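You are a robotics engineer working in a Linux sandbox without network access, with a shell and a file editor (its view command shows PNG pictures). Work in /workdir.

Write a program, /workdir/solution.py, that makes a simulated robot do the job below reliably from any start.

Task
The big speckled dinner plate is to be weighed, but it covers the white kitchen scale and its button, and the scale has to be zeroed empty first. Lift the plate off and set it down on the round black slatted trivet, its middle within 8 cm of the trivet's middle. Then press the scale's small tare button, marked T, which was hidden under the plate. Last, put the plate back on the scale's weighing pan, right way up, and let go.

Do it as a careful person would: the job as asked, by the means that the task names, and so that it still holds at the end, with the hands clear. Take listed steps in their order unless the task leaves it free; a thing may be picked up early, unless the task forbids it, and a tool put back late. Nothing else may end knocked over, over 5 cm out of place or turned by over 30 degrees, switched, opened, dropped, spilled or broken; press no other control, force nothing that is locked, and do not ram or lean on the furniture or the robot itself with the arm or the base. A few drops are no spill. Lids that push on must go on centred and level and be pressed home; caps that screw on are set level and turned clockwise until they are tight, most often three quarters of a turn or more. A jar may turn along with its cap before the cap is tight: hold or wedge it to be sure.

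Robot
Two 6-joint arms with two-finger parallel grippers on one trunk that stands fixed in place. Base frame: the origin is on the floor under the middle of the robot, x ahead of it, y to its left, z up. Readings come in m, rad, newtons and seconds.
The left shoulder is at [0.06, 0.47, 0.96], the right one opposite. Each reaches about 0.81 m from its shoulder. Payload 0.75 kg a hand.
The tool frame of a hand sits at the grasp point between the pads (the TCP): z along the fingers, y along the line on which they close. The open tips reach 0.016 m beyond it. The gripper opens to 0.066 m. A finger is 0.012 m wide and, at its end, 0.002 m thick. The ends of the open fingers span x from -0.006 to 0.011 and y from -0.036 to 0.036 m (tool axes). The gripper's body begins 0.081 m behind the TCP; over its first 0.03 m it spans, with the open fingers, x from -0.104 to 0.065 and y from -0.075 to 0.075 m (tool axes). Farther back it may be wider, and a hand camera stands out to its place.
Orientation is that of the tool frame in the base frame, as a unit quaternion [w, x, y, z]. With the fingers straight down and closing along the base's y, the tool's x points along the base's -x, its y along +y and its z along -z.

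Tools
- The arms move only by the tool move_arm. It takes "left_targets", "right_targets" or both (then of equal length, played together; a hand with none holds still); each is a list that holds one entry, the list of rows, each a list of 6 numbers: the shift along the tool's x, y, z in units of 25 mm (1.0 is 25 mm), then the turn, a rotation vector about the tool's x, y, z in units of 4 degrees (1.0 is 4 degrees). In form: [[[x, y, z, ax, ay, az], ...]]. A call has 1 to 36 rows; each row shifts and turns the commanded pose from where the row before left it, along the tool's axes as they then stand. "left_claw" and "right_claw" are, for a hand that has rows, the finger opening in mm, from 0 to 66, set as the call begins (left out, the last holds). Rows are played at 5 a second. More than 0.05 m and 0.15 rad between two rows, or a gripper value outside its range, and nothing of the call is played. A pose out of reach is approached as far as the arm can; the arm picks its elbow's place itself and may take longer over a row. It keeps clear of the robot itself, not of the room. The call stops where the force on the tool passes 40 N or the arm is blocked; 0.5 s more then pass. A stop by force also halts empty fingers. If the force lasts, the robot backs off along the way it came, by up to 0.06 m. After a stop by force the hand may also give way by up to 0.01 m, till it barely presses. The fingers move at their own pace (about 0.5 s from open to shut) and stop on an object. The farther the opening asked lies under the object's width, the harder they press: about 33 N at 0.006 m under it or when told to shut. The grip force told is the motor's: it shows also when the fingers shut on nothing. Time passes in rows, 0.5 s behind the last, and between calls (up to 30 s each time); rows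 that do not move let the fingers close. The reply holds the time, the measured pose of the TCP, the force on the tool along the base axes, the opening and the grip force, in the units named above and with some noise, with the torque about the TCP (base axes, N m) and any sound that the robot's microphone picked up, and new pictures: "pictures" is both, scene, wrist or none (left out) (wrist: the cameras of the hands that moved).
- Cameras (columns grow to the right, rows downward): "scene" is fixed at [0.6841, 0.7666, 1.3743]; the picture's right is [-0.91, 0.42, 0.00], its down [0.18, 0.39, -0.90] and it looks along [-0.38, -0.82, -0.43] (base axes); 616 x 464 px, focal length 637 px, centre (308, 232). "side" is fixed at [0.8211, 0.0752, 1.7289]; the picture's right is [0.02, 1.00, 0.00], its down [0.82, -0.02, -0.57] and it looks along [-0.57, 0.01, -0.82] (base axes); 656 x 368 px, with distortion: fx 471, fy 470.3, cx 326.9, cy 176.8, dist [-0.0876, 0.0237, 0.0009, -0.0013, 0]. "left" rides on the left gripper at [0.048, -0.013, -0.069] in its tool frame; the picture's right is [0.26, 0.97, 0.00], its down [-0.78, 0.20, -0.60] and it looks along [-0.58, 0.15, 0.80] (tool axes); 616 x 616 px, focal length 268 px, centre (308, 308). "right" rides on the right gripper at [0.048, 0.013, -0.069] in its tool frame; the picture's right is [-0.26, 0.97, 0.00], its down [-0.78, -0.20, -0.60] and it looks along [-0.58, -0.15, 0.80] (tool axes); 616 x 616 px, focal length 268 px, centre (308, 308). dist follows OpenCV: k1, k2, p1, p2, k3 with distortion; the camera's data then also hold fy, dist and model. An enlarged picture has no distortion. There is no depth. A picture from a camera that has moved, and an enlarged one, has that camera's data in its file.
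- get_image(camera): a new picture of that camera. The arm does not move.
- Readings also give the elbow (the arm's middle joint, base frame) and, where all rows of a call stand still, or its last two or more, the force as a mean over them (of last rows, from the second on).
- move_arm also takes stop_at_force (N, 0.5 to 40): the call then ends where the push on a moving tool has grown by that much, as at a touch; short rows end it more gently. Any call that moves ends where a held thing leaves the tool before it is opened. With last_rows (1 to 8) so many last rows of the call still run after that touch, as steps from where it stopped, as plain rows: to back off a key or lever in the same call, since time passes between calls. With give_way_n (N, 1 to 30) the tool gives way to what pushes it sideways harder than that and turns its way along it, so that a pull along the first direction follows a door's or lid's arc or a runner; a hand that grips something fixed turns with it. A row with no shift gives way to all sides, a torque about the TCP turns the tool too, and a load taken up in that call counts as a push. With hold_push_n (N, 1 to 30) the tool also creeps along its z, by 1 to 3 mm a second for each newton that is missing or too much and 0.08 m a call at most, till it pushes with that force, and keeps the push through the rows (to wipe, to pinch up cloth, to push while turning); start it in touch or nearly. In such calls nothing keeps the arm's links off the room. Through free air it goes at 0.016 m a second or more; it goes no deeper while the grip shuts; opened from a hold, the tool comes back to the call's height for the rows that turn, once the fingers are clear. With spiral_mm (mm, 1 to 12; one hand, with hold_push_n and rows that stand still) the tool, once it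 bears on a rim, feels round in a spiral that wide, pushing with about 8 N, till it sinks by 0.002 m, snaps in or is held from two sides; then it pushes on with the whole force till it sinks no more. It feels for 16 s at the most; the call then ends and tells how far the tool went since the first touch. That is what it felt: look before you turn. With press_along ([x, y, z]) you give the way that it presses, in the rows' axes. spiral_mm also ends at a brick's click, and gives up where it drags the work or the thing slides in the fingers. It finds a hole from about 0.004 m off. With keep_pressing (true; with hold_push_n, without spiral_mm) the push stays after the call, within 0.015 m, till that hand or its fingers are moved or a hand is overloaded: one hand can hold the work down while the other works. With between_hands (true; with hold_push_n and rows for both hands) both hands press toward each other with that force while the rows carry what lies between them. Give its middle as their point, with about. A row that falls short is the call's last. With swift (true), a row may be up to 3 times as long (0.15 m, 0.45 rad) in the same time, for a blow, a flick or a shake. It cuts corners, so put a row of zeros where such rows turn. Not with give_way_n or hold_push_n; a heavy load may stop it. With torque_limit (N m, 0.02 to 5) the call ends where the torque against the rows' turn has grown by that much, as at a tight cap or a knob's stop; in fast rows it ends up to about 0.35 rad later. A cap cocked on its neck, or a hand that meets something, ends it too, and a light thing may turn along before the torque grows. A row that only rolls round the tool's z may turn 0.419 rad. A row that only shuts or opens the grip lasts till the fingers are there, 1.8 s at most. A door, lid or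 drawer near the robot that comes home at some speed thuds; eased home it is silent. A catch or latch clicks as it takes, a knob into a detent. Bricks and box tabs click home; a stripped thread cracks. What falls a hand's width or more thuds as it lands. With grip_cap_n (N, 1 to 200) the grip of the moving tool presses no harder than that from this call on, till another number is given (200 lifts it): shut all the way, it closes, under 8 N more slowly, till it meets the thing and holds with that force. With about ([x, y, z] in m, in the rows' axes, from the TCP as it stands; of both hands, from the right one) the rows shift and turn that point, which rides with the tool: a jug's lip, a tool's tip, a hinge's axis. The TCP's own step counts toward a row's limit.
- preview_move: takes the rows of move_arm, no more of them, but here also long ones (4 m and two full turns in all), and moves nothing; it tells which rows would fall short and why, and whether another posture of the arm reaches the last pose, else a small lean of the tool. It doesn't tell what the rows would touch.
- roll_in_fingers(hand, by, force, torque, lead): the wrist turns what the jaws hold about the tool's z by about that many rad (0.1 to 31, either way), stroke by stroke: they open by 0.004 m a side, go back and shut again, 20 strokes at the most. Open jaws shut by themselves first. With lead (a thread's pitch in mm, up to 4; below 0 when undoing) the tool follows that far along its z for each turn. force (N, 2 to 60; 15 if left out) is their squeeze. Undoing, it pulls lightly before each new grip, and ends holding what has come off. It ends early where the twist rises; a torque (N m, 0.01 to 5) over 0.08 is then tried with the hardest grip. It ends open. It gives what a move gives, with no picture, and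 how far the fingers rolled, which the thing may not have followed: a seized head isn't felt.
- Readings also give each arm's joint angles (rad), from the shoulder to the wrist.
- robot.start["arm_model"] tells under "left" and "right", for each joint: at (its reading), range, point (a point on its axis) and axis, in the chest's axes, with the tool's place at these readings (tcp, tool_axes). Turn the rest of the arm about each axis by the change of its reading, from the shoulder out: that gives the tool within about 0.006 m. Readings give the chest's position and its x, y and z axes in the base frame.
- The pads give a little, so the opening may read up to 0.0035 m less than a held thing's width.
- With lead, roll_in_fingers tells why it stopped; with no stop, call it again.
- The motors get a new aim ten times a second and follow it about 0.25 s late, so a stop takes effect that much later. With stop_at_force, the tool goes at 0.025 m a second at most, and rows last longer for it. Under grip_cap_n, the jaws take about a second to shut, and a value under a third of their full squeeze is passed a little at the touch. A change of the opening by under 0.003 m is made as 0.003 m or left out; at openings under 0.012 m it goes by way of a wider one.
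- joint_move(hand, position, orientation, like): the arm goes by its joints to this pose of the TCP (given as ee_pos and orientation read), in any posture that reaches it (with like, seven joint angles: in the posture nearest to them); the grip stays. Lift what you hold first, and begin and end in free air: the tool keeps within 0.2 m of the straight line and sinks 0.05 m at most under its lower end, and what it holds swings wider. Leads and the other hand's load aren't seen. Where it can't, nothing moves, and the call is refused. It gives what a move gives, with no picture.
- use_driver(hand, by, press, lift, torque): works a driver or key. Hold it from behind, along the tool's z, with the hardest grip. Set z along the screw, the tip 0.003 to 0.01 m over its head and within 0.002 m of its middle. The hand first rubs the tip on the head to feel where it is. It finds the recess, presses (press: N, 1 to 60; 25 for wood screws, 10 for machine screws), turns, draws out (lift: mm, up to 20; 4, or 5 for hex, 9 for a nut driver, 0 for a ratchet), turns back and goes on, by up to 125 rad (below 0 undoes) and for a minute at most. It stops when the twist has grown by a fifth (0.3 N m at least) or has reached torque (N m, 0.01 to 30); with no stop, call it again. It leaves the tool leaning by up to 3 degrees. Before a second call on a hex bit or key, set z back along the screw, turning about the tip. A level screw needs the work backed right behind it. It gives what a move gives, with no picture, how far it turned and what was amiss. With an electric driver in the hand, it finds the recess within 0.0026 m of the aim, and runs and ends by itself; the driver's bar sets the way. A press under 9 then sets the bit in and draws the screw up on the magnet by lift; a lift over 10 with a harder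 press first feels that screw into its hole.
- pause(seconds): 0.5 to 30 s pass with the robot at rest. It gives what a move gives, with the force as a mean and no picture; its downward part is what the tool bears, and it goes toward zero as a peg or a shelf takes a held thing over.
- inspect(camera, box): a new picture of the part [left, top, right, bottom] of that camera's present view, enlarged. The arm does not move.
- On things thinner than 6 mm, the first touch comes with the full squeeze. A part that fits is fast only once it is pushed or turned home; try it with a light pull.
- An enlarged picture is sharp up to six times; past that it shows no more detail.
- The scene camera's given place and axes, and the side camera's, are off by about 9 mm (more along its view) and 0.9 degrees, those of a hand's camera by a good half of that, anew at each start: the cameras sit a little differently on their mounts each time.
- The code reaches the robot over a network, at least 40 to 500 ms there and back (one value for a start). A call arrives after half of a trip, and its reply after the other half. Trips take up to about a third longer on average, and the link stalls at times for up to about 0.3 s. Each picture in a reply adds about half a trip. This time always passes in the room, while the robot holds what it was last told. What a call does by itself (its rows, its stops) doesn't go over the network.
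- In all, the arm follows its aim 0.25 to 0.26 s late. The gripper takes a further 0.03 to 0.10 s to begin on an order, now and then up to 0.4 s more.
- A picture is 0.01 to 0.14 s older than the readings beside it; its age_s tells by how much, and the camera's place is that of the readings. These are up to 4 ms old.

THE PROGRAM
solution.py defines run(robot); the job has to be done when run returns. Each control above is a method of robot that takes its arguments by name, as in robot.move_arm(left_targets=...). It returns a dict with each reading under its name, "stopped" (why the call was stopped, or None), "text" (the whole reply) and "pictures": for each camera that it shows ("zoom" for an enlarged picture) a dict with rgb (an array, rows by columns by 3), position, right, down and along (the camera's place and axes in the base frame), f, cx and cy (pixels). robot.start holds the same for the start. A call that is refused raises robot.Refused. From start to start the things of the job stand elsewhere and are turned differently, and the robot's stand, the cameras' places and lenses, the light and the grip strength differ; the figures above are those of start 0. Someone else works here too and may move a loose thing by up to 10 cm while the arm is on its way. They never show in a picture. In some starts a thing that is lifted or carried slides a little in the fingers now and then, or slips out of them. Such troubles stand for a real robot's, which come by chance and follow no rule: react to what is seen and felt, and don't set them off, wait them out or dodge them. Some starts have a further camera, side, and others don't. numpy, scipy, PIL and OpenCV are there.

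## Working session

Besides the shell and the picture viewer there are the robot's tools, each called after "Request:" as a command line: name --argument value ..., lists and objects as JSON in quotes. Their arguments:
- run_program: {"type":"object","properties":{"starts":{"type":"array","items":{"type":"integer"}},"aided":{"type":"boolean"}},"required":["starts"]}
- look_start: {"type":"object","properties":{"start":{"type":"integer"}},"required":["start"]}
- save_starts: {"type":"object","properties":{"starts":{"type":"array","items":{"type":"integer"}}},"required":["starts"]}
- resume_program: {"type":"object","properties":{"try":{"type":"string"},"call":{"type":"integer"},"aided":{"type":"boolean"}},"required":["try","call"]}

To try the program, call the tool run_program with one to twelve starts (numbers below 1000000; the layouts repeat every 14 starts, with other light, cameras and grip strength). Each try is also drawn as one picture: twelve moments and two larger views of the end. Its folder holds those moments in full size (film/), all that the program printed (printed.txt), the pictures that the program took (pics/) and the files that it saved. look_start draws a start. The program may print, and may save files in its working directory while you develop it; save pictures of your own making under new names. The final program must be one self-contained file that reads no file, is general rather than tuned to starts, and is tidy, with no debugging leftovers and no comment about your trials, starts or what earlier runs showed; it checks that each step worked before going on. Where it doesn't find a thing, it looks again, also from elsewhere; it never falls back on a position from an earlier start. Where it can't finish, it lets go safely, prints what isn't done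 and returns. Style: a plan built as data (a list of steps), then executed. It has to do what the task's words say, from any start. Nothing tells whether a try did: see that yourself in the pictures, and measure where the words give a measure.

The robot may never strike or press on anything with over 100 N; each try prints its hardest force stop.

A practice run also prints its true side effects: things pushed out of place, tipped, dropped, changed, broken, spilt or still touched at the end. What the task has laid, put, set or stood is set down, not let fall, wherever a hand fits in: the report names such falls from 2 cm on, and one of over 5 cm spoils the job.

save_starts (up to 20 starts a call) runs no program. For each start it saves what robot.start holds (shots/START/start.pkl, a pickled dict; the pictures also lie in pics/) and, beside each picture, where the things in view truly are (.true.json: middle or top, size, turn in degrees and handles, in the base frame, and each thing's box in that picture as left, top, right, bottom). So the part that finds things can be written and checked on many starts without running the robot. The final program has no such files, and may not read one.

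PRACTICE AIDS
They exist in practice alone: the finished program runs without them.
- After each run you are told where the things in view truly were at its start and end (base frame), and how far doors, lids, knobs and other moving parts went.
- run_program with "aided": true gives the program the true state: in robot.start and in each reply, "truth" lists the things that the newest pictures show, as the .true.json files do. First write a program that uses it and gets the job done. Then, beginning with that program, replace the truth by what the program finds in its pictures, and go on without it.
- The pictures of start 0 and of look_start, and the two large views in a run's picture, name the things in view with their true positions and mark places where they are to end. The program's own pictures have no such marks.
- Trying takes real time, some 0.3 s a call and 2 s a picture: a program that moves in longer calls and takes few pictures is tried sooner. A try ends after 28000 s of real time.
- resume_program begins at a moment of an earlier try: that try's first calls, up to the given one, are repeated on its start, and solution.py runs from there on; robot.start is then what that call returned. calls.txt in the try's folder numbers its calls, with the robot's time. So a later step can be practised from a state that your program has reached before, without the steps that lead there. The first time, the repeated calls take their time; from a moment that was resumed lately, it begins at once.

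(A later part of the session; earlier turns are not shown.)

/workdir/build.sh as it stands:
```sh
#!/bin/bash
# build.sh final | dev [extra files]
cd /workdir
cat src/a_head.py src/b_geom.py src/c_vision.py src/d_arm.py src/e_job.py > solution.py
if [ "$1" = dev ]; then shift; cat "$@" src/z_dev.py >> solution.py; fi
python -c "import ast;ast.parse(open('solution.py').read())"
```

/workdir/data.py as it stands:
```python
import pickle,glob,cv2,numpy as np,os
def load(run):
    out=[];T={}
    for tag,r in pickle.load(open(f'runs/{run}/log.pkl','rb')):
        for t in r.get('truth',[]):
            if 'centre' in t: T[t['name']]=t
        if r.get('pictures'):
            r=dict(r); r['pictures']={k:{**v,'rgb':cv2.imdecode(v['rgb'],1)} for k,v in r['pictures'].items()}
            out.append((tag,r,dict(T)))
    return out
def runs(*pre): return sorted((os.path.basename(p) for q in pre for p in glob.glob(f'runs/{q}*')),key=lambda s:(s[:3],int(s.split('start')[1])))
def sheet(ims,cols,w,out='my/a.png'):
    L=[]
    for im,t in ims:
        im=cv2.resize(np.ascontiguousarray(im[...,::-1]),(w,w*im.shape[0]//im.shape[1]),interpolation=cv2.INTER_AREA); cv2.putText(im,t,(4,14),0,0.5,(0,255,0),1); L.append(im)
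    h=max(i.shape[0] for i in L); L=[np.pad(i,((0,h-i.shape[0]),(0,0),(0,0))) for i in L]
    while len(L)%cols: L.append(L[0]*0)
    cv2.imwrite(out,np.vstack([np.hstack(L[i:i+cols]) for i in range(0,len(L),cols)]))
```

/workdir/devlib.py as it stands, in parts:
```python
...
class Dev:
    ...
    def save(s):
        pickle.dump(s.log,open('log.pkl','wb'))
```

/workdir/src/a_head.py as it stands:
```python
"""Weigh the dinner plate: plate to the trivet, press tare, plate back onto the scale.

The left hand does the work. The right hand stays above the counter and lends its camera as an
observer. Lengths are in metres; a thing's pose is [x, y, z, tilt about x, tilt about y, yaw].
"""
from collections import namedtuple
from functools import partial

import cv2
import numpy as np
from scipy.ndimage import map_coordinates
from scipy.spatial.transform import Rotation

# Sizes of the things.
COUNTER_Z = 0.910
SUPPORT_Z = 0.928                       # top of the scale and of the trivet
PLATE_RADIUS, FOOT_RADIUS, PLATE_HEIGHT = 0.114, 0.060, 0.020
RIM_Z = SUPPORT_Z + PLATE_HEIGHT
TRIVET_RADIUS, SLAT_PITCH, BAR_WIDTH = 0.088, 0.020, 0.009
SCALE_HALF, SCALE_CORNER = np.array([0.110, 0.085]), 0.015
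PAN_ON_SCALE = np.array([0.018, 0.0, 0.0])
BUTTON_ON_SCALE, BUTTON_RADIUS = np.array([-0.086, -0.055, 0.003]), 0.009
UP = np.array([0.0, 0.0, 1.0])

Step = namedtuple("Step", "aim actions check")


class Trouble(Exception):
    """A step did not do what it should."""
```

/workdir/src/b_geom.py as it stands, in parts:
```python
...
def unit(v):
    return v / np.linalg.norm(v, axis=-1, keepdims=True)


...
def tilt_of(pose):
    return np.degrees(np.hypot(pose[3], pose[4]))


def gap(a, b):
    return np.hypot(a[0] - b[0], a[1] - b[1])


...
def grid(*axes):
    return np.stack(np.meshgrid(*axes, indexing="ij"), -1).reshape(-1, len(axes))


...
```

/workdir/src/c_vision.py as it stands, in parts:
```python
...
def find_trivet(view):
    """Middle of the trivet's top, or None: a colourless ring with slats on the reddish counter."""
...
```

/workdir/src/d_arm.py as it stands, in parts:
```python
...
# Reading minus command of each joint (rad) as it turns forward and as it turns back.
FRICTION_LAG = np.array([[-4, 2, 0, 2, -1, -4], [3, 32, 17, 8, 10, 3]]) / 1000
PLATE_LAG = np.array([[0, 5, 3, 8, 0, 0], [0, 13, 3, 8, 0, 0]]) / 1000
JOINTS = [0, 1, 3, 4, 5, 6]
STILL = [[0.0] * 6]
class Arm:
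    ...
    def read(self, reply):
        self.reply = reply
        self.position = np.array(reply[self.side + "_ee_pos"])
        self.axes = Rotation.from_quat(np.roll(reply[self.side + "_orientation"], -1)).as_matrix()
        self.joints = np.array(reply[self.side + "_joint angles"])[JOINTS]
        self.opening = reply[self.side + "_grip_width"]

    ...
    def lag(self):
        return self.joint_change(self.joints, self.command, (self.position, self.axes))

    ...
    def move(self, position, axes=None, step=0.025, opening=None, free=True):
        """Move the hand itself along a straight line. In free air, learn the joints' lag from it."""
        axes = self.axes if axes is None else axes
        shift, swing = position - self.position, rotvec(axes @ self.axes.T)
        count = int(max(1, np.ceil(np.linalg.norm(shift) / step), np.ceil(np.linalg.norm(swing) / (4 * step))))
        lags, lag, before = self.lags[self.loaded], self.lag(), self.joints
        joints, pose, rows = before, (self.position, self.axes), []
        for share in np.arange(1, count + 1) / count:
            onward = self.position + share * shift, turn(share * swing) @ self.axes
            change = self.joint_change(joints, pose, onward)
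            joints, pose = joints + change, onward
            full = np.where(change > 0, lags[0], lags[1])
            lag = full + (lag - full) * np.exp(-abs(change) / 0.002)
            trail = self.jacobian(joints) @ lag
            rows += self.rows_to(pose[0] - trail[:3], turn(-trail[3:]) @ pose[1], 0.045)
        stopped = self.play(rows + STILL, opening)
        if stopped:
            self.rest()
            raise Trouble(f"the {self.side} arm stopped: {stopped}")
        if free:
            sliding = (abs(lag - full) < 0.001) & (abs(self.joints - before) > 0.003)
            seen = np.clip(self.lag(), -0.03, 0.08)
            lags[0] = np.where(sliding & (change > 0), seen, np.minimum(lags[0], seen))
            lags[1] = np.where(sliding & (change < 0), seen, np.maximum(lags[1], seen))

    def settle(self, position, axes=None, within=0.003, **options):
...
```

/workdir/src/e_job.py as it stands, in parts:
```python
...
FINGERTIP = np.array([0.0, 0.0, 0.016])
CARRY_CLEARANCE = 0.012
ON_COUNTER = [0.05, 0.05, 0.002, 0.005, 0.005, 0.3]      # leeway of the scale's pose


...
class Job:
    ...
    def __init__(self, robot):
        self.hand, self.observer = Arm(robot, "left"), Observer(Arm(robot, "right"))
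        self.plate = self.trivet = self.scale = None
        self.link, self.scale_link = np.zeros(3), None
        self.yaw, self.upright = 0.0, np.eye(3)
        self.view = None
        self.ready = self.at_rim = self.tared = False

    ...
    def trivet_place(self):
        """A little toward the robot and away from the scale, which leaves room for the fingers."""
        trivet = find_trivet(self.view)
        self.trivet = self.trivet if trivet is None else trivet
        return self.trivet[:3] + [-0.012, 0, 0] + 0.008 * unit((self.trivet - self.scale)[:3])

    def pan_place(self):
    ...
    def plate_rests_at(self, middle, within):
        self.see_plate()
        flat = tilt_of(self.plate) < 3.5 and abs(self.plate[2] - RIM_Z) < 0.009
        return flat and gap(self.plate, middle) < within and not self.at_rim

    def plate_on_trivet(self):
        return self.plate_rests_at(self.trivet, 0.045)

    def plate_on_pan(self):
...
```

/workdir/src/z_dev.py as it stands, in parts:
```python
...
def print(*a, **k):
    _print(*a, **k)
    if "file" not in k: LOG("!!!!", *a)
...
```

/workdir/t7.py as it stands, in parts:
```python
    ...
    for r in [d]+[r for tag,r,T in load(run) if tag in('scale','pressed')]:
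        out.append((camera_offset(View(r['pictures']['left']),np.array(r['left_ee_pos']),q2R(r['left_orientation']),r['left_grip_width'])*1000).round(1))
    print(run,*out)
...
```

View /workdir/my/a.png

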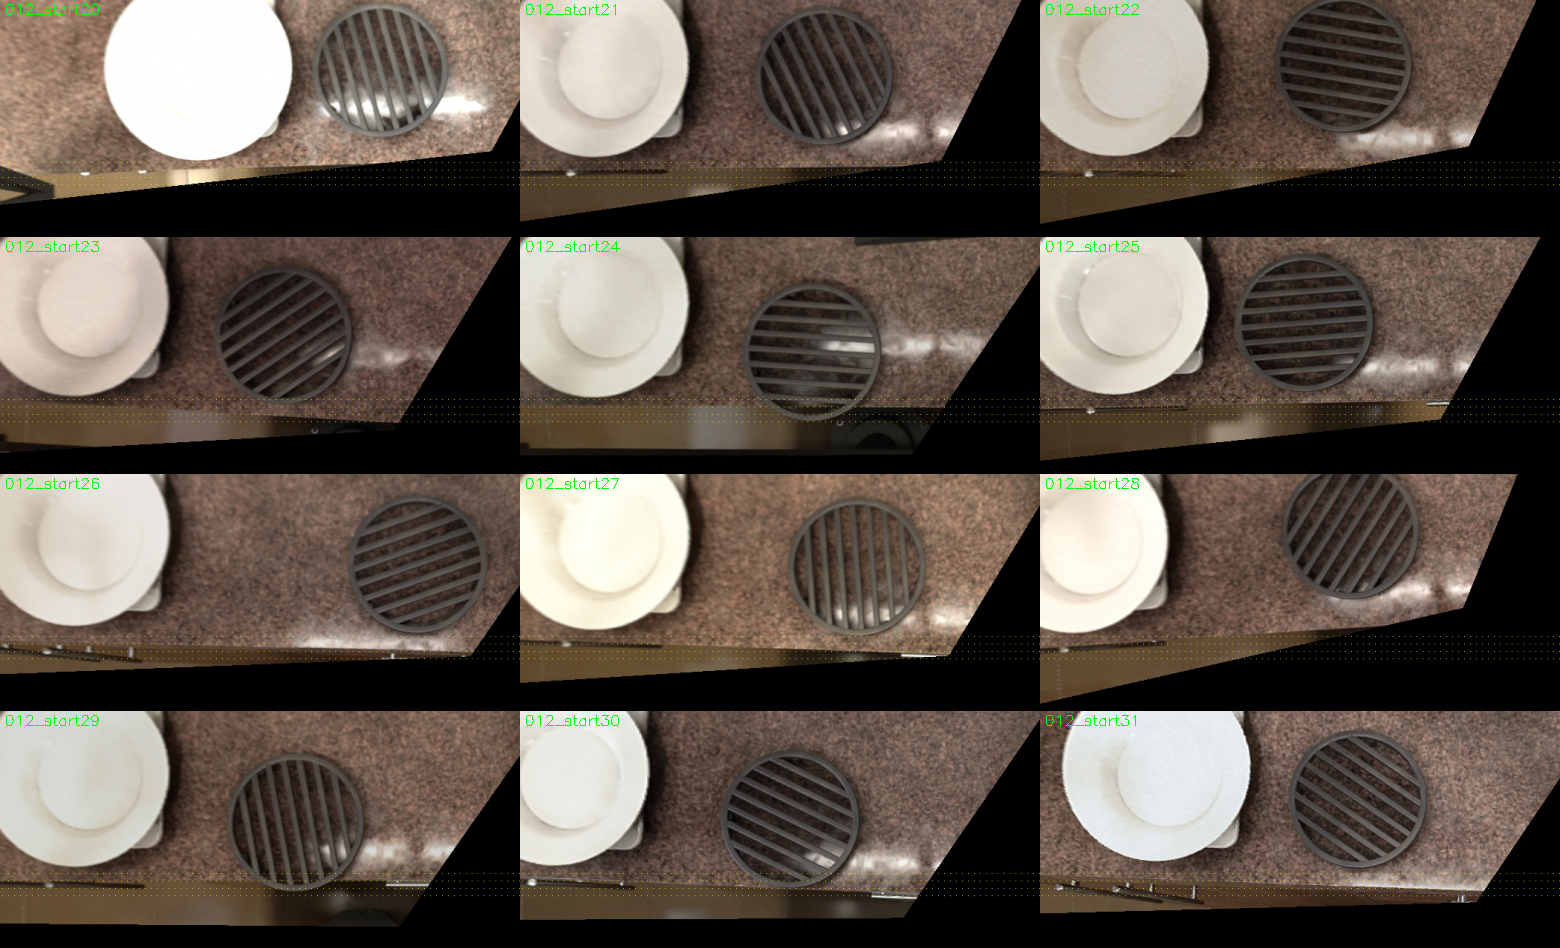

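```bash
cd /workdir && cat > t10.py <<'EOF'
import sys,re,pickle,numpy as np
np.set_printoptions(suppress=True,linewidth=200)
run,a,b=sys.argv[1],int(sys.argv[2]),int(sys.argv[3])
L=pickle.load(open(f'runs/{run}/log.pkl','rb'))
txt=open(f'runs/{run}/dev.txt').read().split('\n'); info={}
for l in txt:
    m=re.match(r'(\d+) ',l)
    if m: n=int(m[1])
    elif 'err=' in l: info[n]=re.sub(r'rot=\[[^]]*\]','',re.sub(' +',' ',l))
q0=None
for tag,r in L:
    if 'left_joint angles' not in r: continue
    q=np.array(r['left_joint angles'])[[0,1,3,4,5,6]]
    if q0 is not None and a<=r['n']<=b and r['n'] in info: print(r['n'],tag[:11].ljust(11),'dq',((q-q0)*1000).round().astype(int),info[r['n']])
    q0=q
EOF
python t10.py 012_start30 8 62; echo; python t10.py 012_start26 8 42
```

```text
11 reach_rim   dq [ 548 -328  619 -860 -194 1138]  err=[0. 1.8 3.9]  lag=[-7. 17. -0. 9. 12. -8.]
13 reach_rim   dq [ 14  47 227 -54 108 286]  err=[-0.5 -0.5 1.2]  lag=[-2. -4. 4. -0. -1. 8.]
14 reach_rim   dq [-117  103    7 -119  107   91]  err=[-0.1 -0.4 0.3]  lag=[ 3. -4. -1. 10. -1. 0.]
16 reach_rim   dq [-160   50    0 -159  108   59]  err=[ 0.5 -1. -0.3]  lag=[ 8. 6. 4. -2. -10. 14.]
19 reach_rim   dq [-87  40 -26 -80  70  32]  err=[ 0.1 -1. 1.7]  lag=[ 6. -1. 13. 7. -3. 4.]
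20 reach_rim   dq [ -72   82  -19 -124   28   92]  err=[0.7 0.6 0. ]  lag=[ 4. 1. 14. -1. -6. 8.]
22 lift_plate  dq [  54  -56   25  -92 -155   63]  err=[-0.7 -0.4 3.7]  lag=[-4. 29. 4. 16. 16. -6.]
24 carry_plate dq [ 403  -42  111  293 -269   33]  err=[0. 0.6 1.6]  lag=[-3. 21. 8. 4. 14. 5.]
25 carry_plate dq [  81  394 -492  114  -59 -113]  err=[-0.1 0.3 2.3]  lag=[-2. 4. 17. 9. 6. 6.]
27 carry_plate dq [  14  393 -614   89  -33 -245]  err=[-0.6 1. -3.5]  lag=[-1. 8. 18. 15. 5. 6.]
28 carry_plate dq [-28   2  -2 -11  24   0]  err=[-0.2 1. -1.5]  lag=[ 2. 7. 15. 28. 2. 3.]
30 carry_plate dq [-18  16 -38 -14  11 -26]  err=[ 0.6 -0.6 -0.6]  lag=[ 1. 11. 14. 26. 1. 1.]
32 lower_plate dq [  0  34   1 -23   3  49]  err=[ 0.9 -2.5 4.4]  lag=[ 1. 9. 1. 16. 1. -0.]
35 lower_plate dq [ -42  -21  -50  218  101 -189]  err=[ 1.4 -0.1 -8.9]  lag=[ 3. 39. 5. -1. -4. 2.]
37 leave_rim   dq [ 13  -1   7  11 -19   0]  err=[ 1. 2.4 -5.5]  lag=[-4. 29. -3. 5. 4. 0.]
38 leave_rim   dq [ 22  -4   7   3 -16   2]  err=[ 0.4 0.7 -8.8]  lag=[-4. 50. -8. 6. -1. -1.]
39 leave_rim   dq [ 28 -38  17  13 -14   0]  err=[-0.8 -0.4 -1.2]  lag=[-3. 49. -2. 1. 6. 0.]
40 leave_rim   dq [ 42 -25   6  27 -49   0]  err=[ 0.4 0.5 -1.2]  lag=[-4. 51. -2. 4. 6. 1.]
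41 leave_rim   dq [  44 -120 -124   72 -136 -218]  err=[-1. -1.4 2.7]  lag=[-2. 51. 4. 4. 1. 1.]
44 reach_butto dq [ -866  -606   469   796   368 -1124]  err=[-0.3 2.8 2.9]  lag=[ 3. 34. 15. -4. 12. 9.]
46 reach_butto dq [ 187  204  -24 -124   91  278]  err=[ 0.7 0.4 -0.6]  lag=[-3. -1. 18. 1. 2. 1.]
48 reach_butto dq [ -4   7  64 -12  56  26]  err=[-1.9 0.5 -2.2]  lag=[ 4. 1. -1. 7. -5. -4.]
50 reach_butto dq [ -8  14  37 -26  61  29]  err=[0.5 1. 0. ]  lag=[ 1. -2. 4. 8. 2. -7.]
57 reach_rim   dq [ 798  447 -265 -807 -361 1072]  err=[-0.7 1.3 -0.9]  lag=[-1. 1. 17. 10. 2. 4.]
59 reach_rim   dq [-33  73  52  58 113  77]  err=[-2.1 0.1 -1.3]  lag=[ 4. 6. -2. 4. -6. -4.]
60 reach_rim   dq [-47  28  27 -39  68  40]  err=[ 0.2 -0.2 1.2]  lag=[ 4. 4. -1. 8. -5. -4.]
62 reach_rim   dq [-63  14  17 -33  63   9]  err=[-0.6 0.4 -0.4]  lag=[ 5. 2. 4. 6. -3. 3.]

11 reach_rim   dq [ 443 -302  660 -877  -96 1124]  err=[-1.5 0.7 4.1]  lag=[ 2. 24. -3. 11. 0. -2.]
13 reach_rim   dq [ -61  120  145 -192   67  249]  err=[-0.9 1.3 -0. ]  lag=[ 6. -1. 2. 9. -6. -1.]
14 reach_rim   dq [-80  82 -11 -98  66  88]  err=[ 0.7 -1.1 0.3]  lag=[ 5. 1. 14. 6. -3. 2.]
16 reach_rim   dq [-59  72 -35 -68  42  45]  err=[ 0.6 -0.9 0.8]  lag=[ 4. 2. 10. 5. -3. 4.]
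19 reach_rim   dq [-48  42 -22 -46  29  24]  err=[-0. 0.3 -0.4]  lag=[ 3. 0. 9. 13. 1. -4.]
20 reach_rim   dq [-55  49 -26 -78  32  42]  err=[1.2 0.6 0. ]  lag=[-2. 1. 12. -1. 2. 3.]
22 lift_plate  dq [  24  -23   19 -139 -145   92]  err=[ 1.1 -1.7 1.6]  lag=[-7. 43. -2. 12. 18. -3.]
24 carry_plate dq [ 188  -58   91  139 -134   -7]  err=[-0.3 -0.1 1.9]  lag=[-6. 37. 1. 4. 17. 3.]
25 carry_plate dq [  42  294 -452 -150  263 -106]  err=[-1.9 -1.3 -2.2]  lag=[-3. 9. 20. 16. 4. 6.]
27 carry_plate dq [ -35  408 -720   23  410 -292]  err=[ 0.8 -0.4 -6.2]  lag=[ 3. 20. 14. 19. 4. -10.]
28 carry_plate dq [-22  17 -24 -16  18   9]  err=[ 0.5 0.4 -0.6]  lag=[ 3. 22. 12. 31. 1. -25.]
30 lower_plate dq [  -5   18   19 -106  -14  119]  err=[2. 0.8 5.3]  lag=[-0. 15. 2. 16. 15. -5.]
33 lower_plate dq [ -11   29 -101  645   78 -627]  err=[ 1.2 1.5 -7.6]  lag=[ 0. 9. 12. 5. 2. -1.]
35 leave_rim   dq [  0 -16  44 -47   0  45]  err=[ 3.5 0.9 -6.9]  lag=[-3. 38. -3. 7. 3. -7.]
36 leave_rim   dq [ 14 -35  57 -42  -9  59]  err=[ 0.3 -0.3 -8.7]  lag=[ -4. 53. -9. 11. 3. -11.]
37 leave_rim   dq [ 10 -61  82 -72  -7  84]  err=[-0.1 0. -0.7]  lag=[ -3. 55. -10. 9. -0. -4.]
38 leave_rim   dq [ 18 -82 117 -66  -7  75]  err=[-0.3 0.9 0.9]  lag=[-5. 49. -3. 7. 7. -5.]
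39 leave_rim   dq [  23 -162  -24  380  -62 -412]  err=[-1.4 0.9 -0.3]  lag=[-2. 46. 13. 6. 2. 0.]
42 reach_butto dq [-473 -373  106  887 -650 -637]  err=[0.6 0.7 4.2]  lag=[ 3. 35. 16. -1. 9. 8.]
```

```bash
cd /workdir && cat > t11.py <<'EOF'
import sys,re,pickle,numpy as np
from data import runs
import matplotlib; matplotlib.use('Agg'); import matplotlib.pyplot as plt
np.set_printoptions(suppress=True,linewidth=200,precision=2)
R=[]
for ri,run in enumerate(runs('012')):
    L=pickle.load(open(f'runs/{run}/log.pkl','rb'))
    info={}
    for l in open(f'runs/{run}/dev.txt').read().split('\n'):
        m=re.match(r'(\d+) ',l)
        if m: n=int(m[1])
        elif 'err=' in l: info[n]=np.array(l.split('lag=[')[1].strip(']').split(),float)
    q0=None
    for tag,r in L:
        if 'left_joint angles' not in r: continue
        q=np.array(r['left_joint angles'])[[0,1,3,4,5,6]]
        if q0 is not None and r['n'] in info and 'lower' not in tag:
            p=np.array(r['left_ee_pos']); reach=np.hypot(p[0]-0.06,p[1]-0.47)
            R.append(np.r_[ri,'lift' in tag or 'carry' in tag,reach,q,q-q0,info[r['n']],abs(q-q0).max()])
        q0=q
R=np.array(R); np.save('my/lags.npy',R)
f,ax=plt.subplots(2,3,figsize=(16,9))
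for j,a in enumerate(ax.flat):
    for ld,mk in ((0,'o'),(1,'x')):
        for sg,c in ((1,'b'),(-1,'r')):
            m=(R[:,1]==ld)&(sg*R[:,9+j]>0.025)&(R[:,21]<0.5)
            a.plot(R[m,2],R[m,15+j],mk,color=c,ms=4)
    a.set_title(f'J{j}'); a.grid()
plt.tight_layout(); plt.savefig('my/a.png',dpi=80)
EOF
python t11.py
```

```text
Traceback (most recent call last):
  File "/workdir/t11.py", line 3, in <module>
    import matplotlib; matplotlib.use('Agg'); import matplotlib.pyplot as plt
    ^^^^^^^^^^^^^^^^^
ModuleNotFoundError: No module named 'matplotlib'
```

View /workdir/my/a.png

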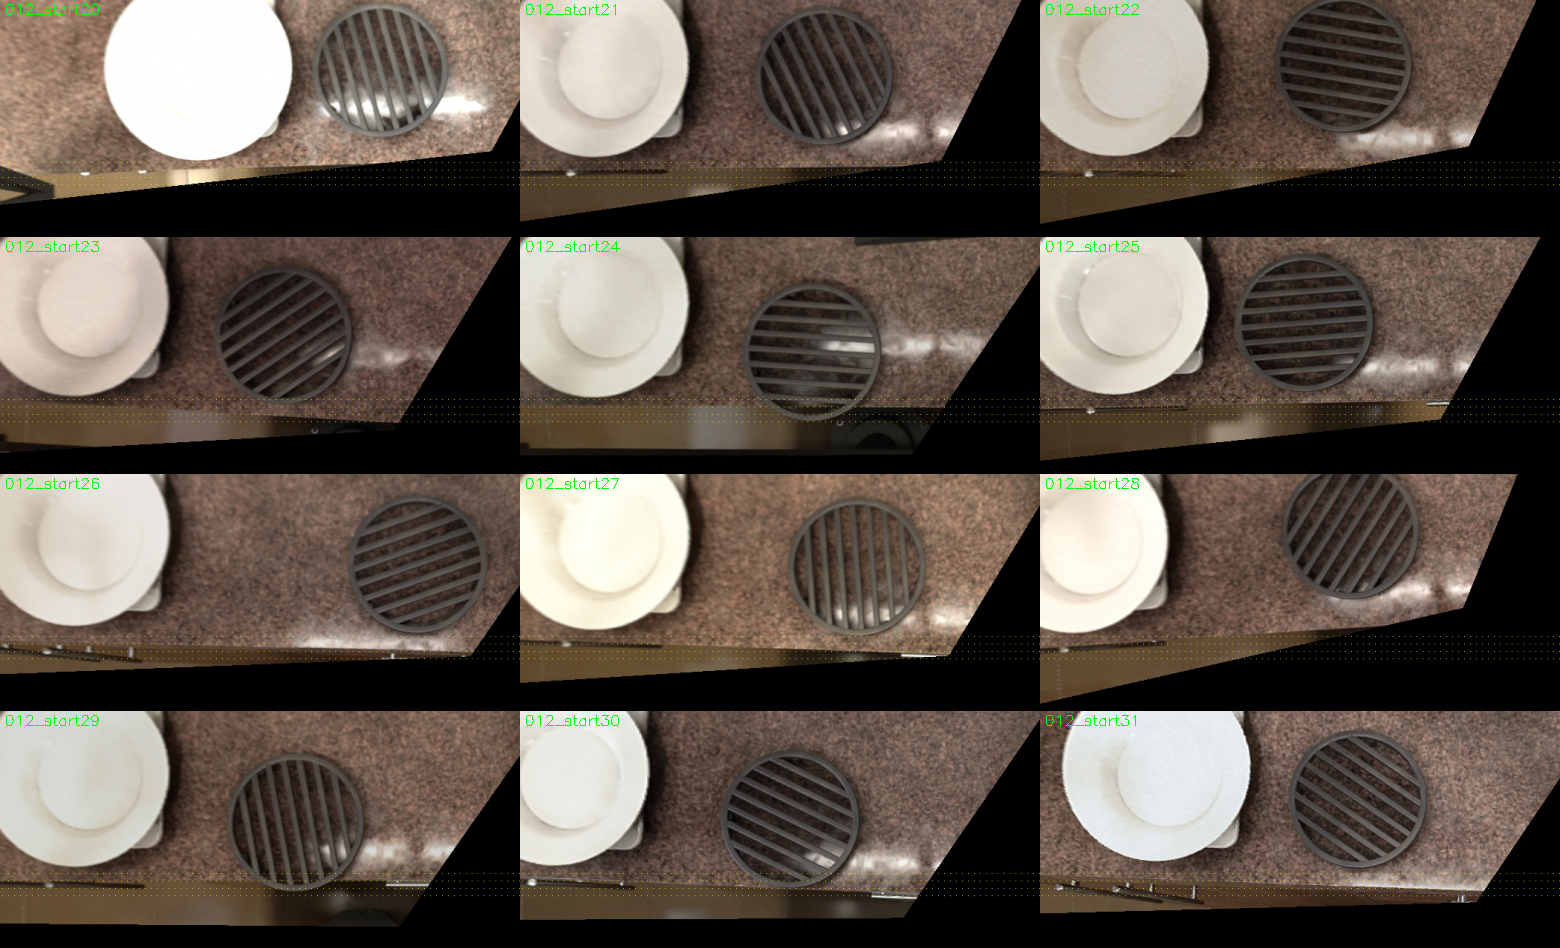

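```bash
cd /workdir && sed -i '/matplotlib/d; /^f,ax/,$d' t11.py && cat >> t11.py <<'EOF'
for j in (1,2,3,4):
  for ld in (0,1):
    for sg in (1,-1):
        m=(R[:,1]==ld)&(sg*R[:,9+j]>0.025)
        A=np.c_[np.ones(m.sum()),R[m,2]-0.5]; y=R[m,15+j]
        c=np.linalg.lstsq(A,y,rcond=None)[0]; res=y-A@c
        per=[res[R[m,0]==k].mean() if (R[m,0]==k).any() else np.nan for k in range(12)]
        print('J',j,'load',ld,'dir',sg,'n',m.sum(),'fit',c,'sd',y.std().round(1),'->',res.std().round(1),np.round(per))
m=(R[:,10]<-0.025)
for k in (0,4,6,10,11):
    print(k,[(int(r[1]),round(r[2],2),int(r[16])) for r in R[m&(R[:,0]==k)]])
EOF
python t11.py 2>&1 | sed 's/np.float64//g'
```

```text
J 1 load 0 dir 1 n 145 fit [ 3.61 24.84] sd 3.9 -> 3.0 [ 0. -0.  1.  1. -2.  4. -0.  0. -2.  0.  0. -0.]
J 1 load 0 dir -1 n 120 fit [ 39.06 109.39] sd 12.3 -> 6.1 [-2.  3.  3. -1. -4. -1. -3.  6.  2.  0.  5. -1.]
J 1 load 1 dir 1 n 37 fit [10.64 36.82] sd 4.7 -> 3.3 [ 2.  1. -0.  2.  3. -2.  1.  2. -2. -0. -3. -1.]
J 1 load 1 dir -1 n 41 fit [ 52.59 123.84] sd 10.9 -> 3.3 [ 2.  3. -1.  1. -5. -1. -0.  2. -1.  1.  1.  1.]
J 2 load 0 dir 1 n 124 fit [ -0.09 -10.7 ] sd 6.9 -> 6.8 [-2.  4. -3. -1.  0.  1. -1. -1. -2.  4.  2.  2.]
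J 2 load 0 dir -1 n 85 fit [12.75 -1.86] sd 5.4 -> 5.4 [  1.  -1.   2.   0.   2.   1.  -1.  -1. -10.   3.   0.  -2.]
J 2 load 1 dir 1 n 47 fit [-0.54 -0.68] sd 4.2 -> 4.2 [-1.  1. -1. -0.  3. -2. -2.  1.  2.  1.  1. -4.]
J 2 load 1 dir -1 n 43 fit [16.86  3.88] sd 3.6 -> 3.6 [-1.  1.  3. -4. -0.  1. -1. -1. -2.  2.  1.  2.]
J 3 load 0 dir 1 n 89 fit [1.68 8.74] sd 5.2 -> 5.1 [ 2. -0. -0.  4. -2.  3. -1. -2.  2. -2. -1.  1.]
J 3 load 0 dir -1 n 138 fit [7.22 2.5 ] sd 4.9 -> 4.9 [ 3. -0.  0.  2. -2.  1.  0. -2.  3. -1. -1.  1.]
J 3 load 1 dir 1 n 43 fit [11.47 26.98] sd 6.0 -> 5.4 [ 3.  2.  2.  3. -5.  4.  3.  2. -0.  3.  1.  2.]
J 3 load 1 dir -1 n 68 fit [18.24 19.41] sd 5.6 -> 5.3 [ 2. -1. -0.  4. -5.  5. -3. -2.  4. -0.  2.  1.]
J 4 load 0 dir 1 n 162 fit [-2.03 -0.71] sd 4.2 -> 4.2 [-1.  2. -1. -0.  1. -0. -2. -0. -1.  2. -0.  1.]
J 4 load 0 dir -1 n 95 fit [ 5.15 -2.26] sd 3.7 -> 3.7 [ 1.  1.  1. -3.  1. -1. -1.  1. -2.  1.  1. -0.]
J 4 load 1 dir 1 n 44 fit [  2.17 -11.7 ] sd 3.7 -> 3.6 [-1.  2.  2. -2.  1.  1.  2. -4. -1.  1. -1. -0.]
J 4 load 1 dir -1 n 71 fit [ 11.58 -17.07] sd 3.8 -> 3.4 [ 0. -1. -2. -2.  2.  1.  2.  0. -0. -1. -3. -2.]
0 [(0, (0.42), 4), (0, (0.64), 55), (0, (0.63), 58), (0, (0.61), 53), (0, (0.6), 51), (0, (0.5), 43), (1, (0.55), 61), (1, (0.45), 48), (0, (0.44), 31), (0, (0.43), 31)]
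4 [(0, (0.29), -1), (0, (0.5), 36), (0, (0.49), 34), (0, (0.47), 32), (0, (0.46), 24), (0, (0.43), 26), (1, (0.51), 51), (0, (0.5), 40), (0, (0.48), 38), (0, (0.47), 31), (0, (0.45), 29), (0, (0.42), 23), (1, (0.51), 48), (0, (0.5), 33), (0, (0.49), 34), (0, (0.47), 34), (0, (0.45), 30), (0, (0.42), 28), (1, (0.51), 46), (0, (0.5), 38), (0, (0.49), 39), (0, (0.47), 34), (0, (0.46), 30), (0, (0.42), 29), (1, (0.51), 49), (0, (0.5), 38), (0, (0.49), 35), (0, (0.47), 27), (0, (0.45), 28)]
6 [(0, (0.36), 24), (1, (0.39), 37), (0, (0.7), 53), (0, (0.68), 55), (0, (0.66), 49), (0, (0.64), 46), (0, (0.47), 35), (1, (0.71), 79), (1, (0.54), 55), (1, (0.38), 41), (0, (0.43), 30), (0, (0.41), 32), (0, (0.4), 33)]
10 [(0, (0.3), 17), (1, (0.35), 29), (1, (0.28), 21), (0, (0.52), 49), (0, (0.51), 51), (0, (0.5), 51), (0, (0.38), 34), (1, (0.41), 49), (1, (0.29), 29), (1, (0.37), 40), (0, (0.37), 30), (0, (0.36), 23), (0, (0.35), 22), (0, (0.33), 23), (0, (0.31), 22)]
11 [(0, (0.41), 25), (1, (0.44), 46), (0, (0.63), 53), (0, (0.62), 56), (0, (0.61), 50), (0, (0.51), 38), (1, (0.53), 60), (1, (0.44), 45), (0, (0.49), 35), (0, (0.46), 35), (0, (0.45), 32)]
```

```bash
cd /workdir && python - <<'EOF'
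import re
p='src/d_arm.py'; s=open(p).read()
s=s.replace('''FRICTION_LAG = np.array([[-4, 2, 0, 2, -1, -4], [3, 32, 17, 8, 10, 3]]) / 1000
PLATE_LAG = np.array([[0, 5, 3, 8, 0, 0], [0, 13, 3, 8, 0, 0]]) / 1000
''','''FRICTION_LAG = np.array([[-4, 4, 0, 2, -2, -4], [3, 40, 14, 7, 6, 3]]) / 1000
PLATE_LAG = np.array([[0, 7, 0, 9, 4, 0], [0, 13, 3, 11, 6, 0]]) / 1000
LAG_BY_REACH = np.array([[0, 28, 0, 0, 0, 0], [0, 112, 0, 0, 0, 0]]) / 1000     # for each metre beyond 0.5
''')
s=s.replace('''        lags, lag, before = self.lags[self.loaded], self.lag(), self.joints
        joints, pose, rows = before, (self.position, self.axes), []
''','''        lag, before = self.lag(), self.joints
        joints, pose, rows = before, (self.position, self.axes), []
''')
s=s.replace('''            full = np.where(change > 0, lags[0], lags[1])
''','''            lags = self.lags[self.loaded] + LAG_BY_REACH * (gap(pose[0], self.shoulder) - 0.5)
            full = np.where(change > 0, lags[0], lags[1])
''')
s=s.replace('''            seen = np.clip(self.lag(), -0.03, 0.08)
            lags[0] = np.where(sliding & (change > 0), seen, np.minimum(lags[0], seen))
            lags[1] = np.where(sliding & (change < 0), seen, np.maximum(lags[1], seen))
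''','''            surplus = np.clip(self.lag() - lags, -0.025, 0.025)
            telling = np.array([sliding & (change > 0) | (surplus[0] < 0), sliding & (change < 0) | (surplus[1] > 0)])
            self.lags[self.loaded] += 0.7 * surplus * telling
''')
open(p,'w').write(s)
p='src/e_job.py'; s=open(p).read()
s=s.replace('''        """A little toward the robot and away from the scale, which leaves room for the fingers."""
        trivet = find_trivet(self.view)
        self.trivet = self.trivet if trivet is None else trivet
        return self.trivet[:3] + [-0.012, 0, 0] + 0.008 * unit((self.trivet - self.scale)[:3])
''','''        """A little toward the robot, which leaves room for the fingers, and clear of the scale.

        A trivet well in front of the scale may have a foot beyond the counter's edge and would
        tip that way, so there the plate goes a little past its middle.
        """
        trivet = find_trivet(self.view)
        self.trivet = self.trivet if trivet is None else trivet
        inward = np.clip(self.scale[0] - 0.035 - self.trivet[0], -0.012, 0.009)
        aside = np.clip(0.24 - gap(self.trivet, self.scale), 0, 0.008) * unit((self.trivet - self.scale)[:3])
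        return self.trivet[:3] + [inward, 0, 0] + aside + self.uphill
''')
s=s.replace('''        return self.plate_rests_at(self.trivet, 0.045)
''','''        """If the plate leans, the next go sets it down farther uphill."""
        rests = self.plate_rests_at(self.trivet, 0.045)
        if tilt_of(self.plate) > FLAT and gap(self.plate, self.trivet) < 0.05:
            self.uphill = self.uphill + 0.012 * unit(np.array([-self.plate[4], self.plate[3], 0]))
        return rests
''')
s=s.replace('tilt_of(self.plate) < 3.5','tilt_of(self.plate) < FLAT')
s=s.replace('''CARRY_CLEARANCE = 0.012
''','''CARRY_CLEARANCE = 0.012
FLAT = 3.5                                               # degrees
''')
s=s.replace('''        self.yaw, self.upright = 0.0, np.eye(3)
''','''        self.yaw, self.upright, self.uphill = 0.0, np.eye(3), np.zeros(3)
''')
open(p,'w').write(s)
EOF
python - <<'EOF'
import numpy as np
from scipy.spatial.transform import Rotation as R
n=R.from_rotvec([0.02,-0.12,0]).apply([0,0,1]); print('normal',n,'uphill',[0.12,0.02])
EOF
./build.sh dev
```

```text
normal [-0.11970422 -0.0199507   0.99260912] uphill [0.12, 0.02]
```

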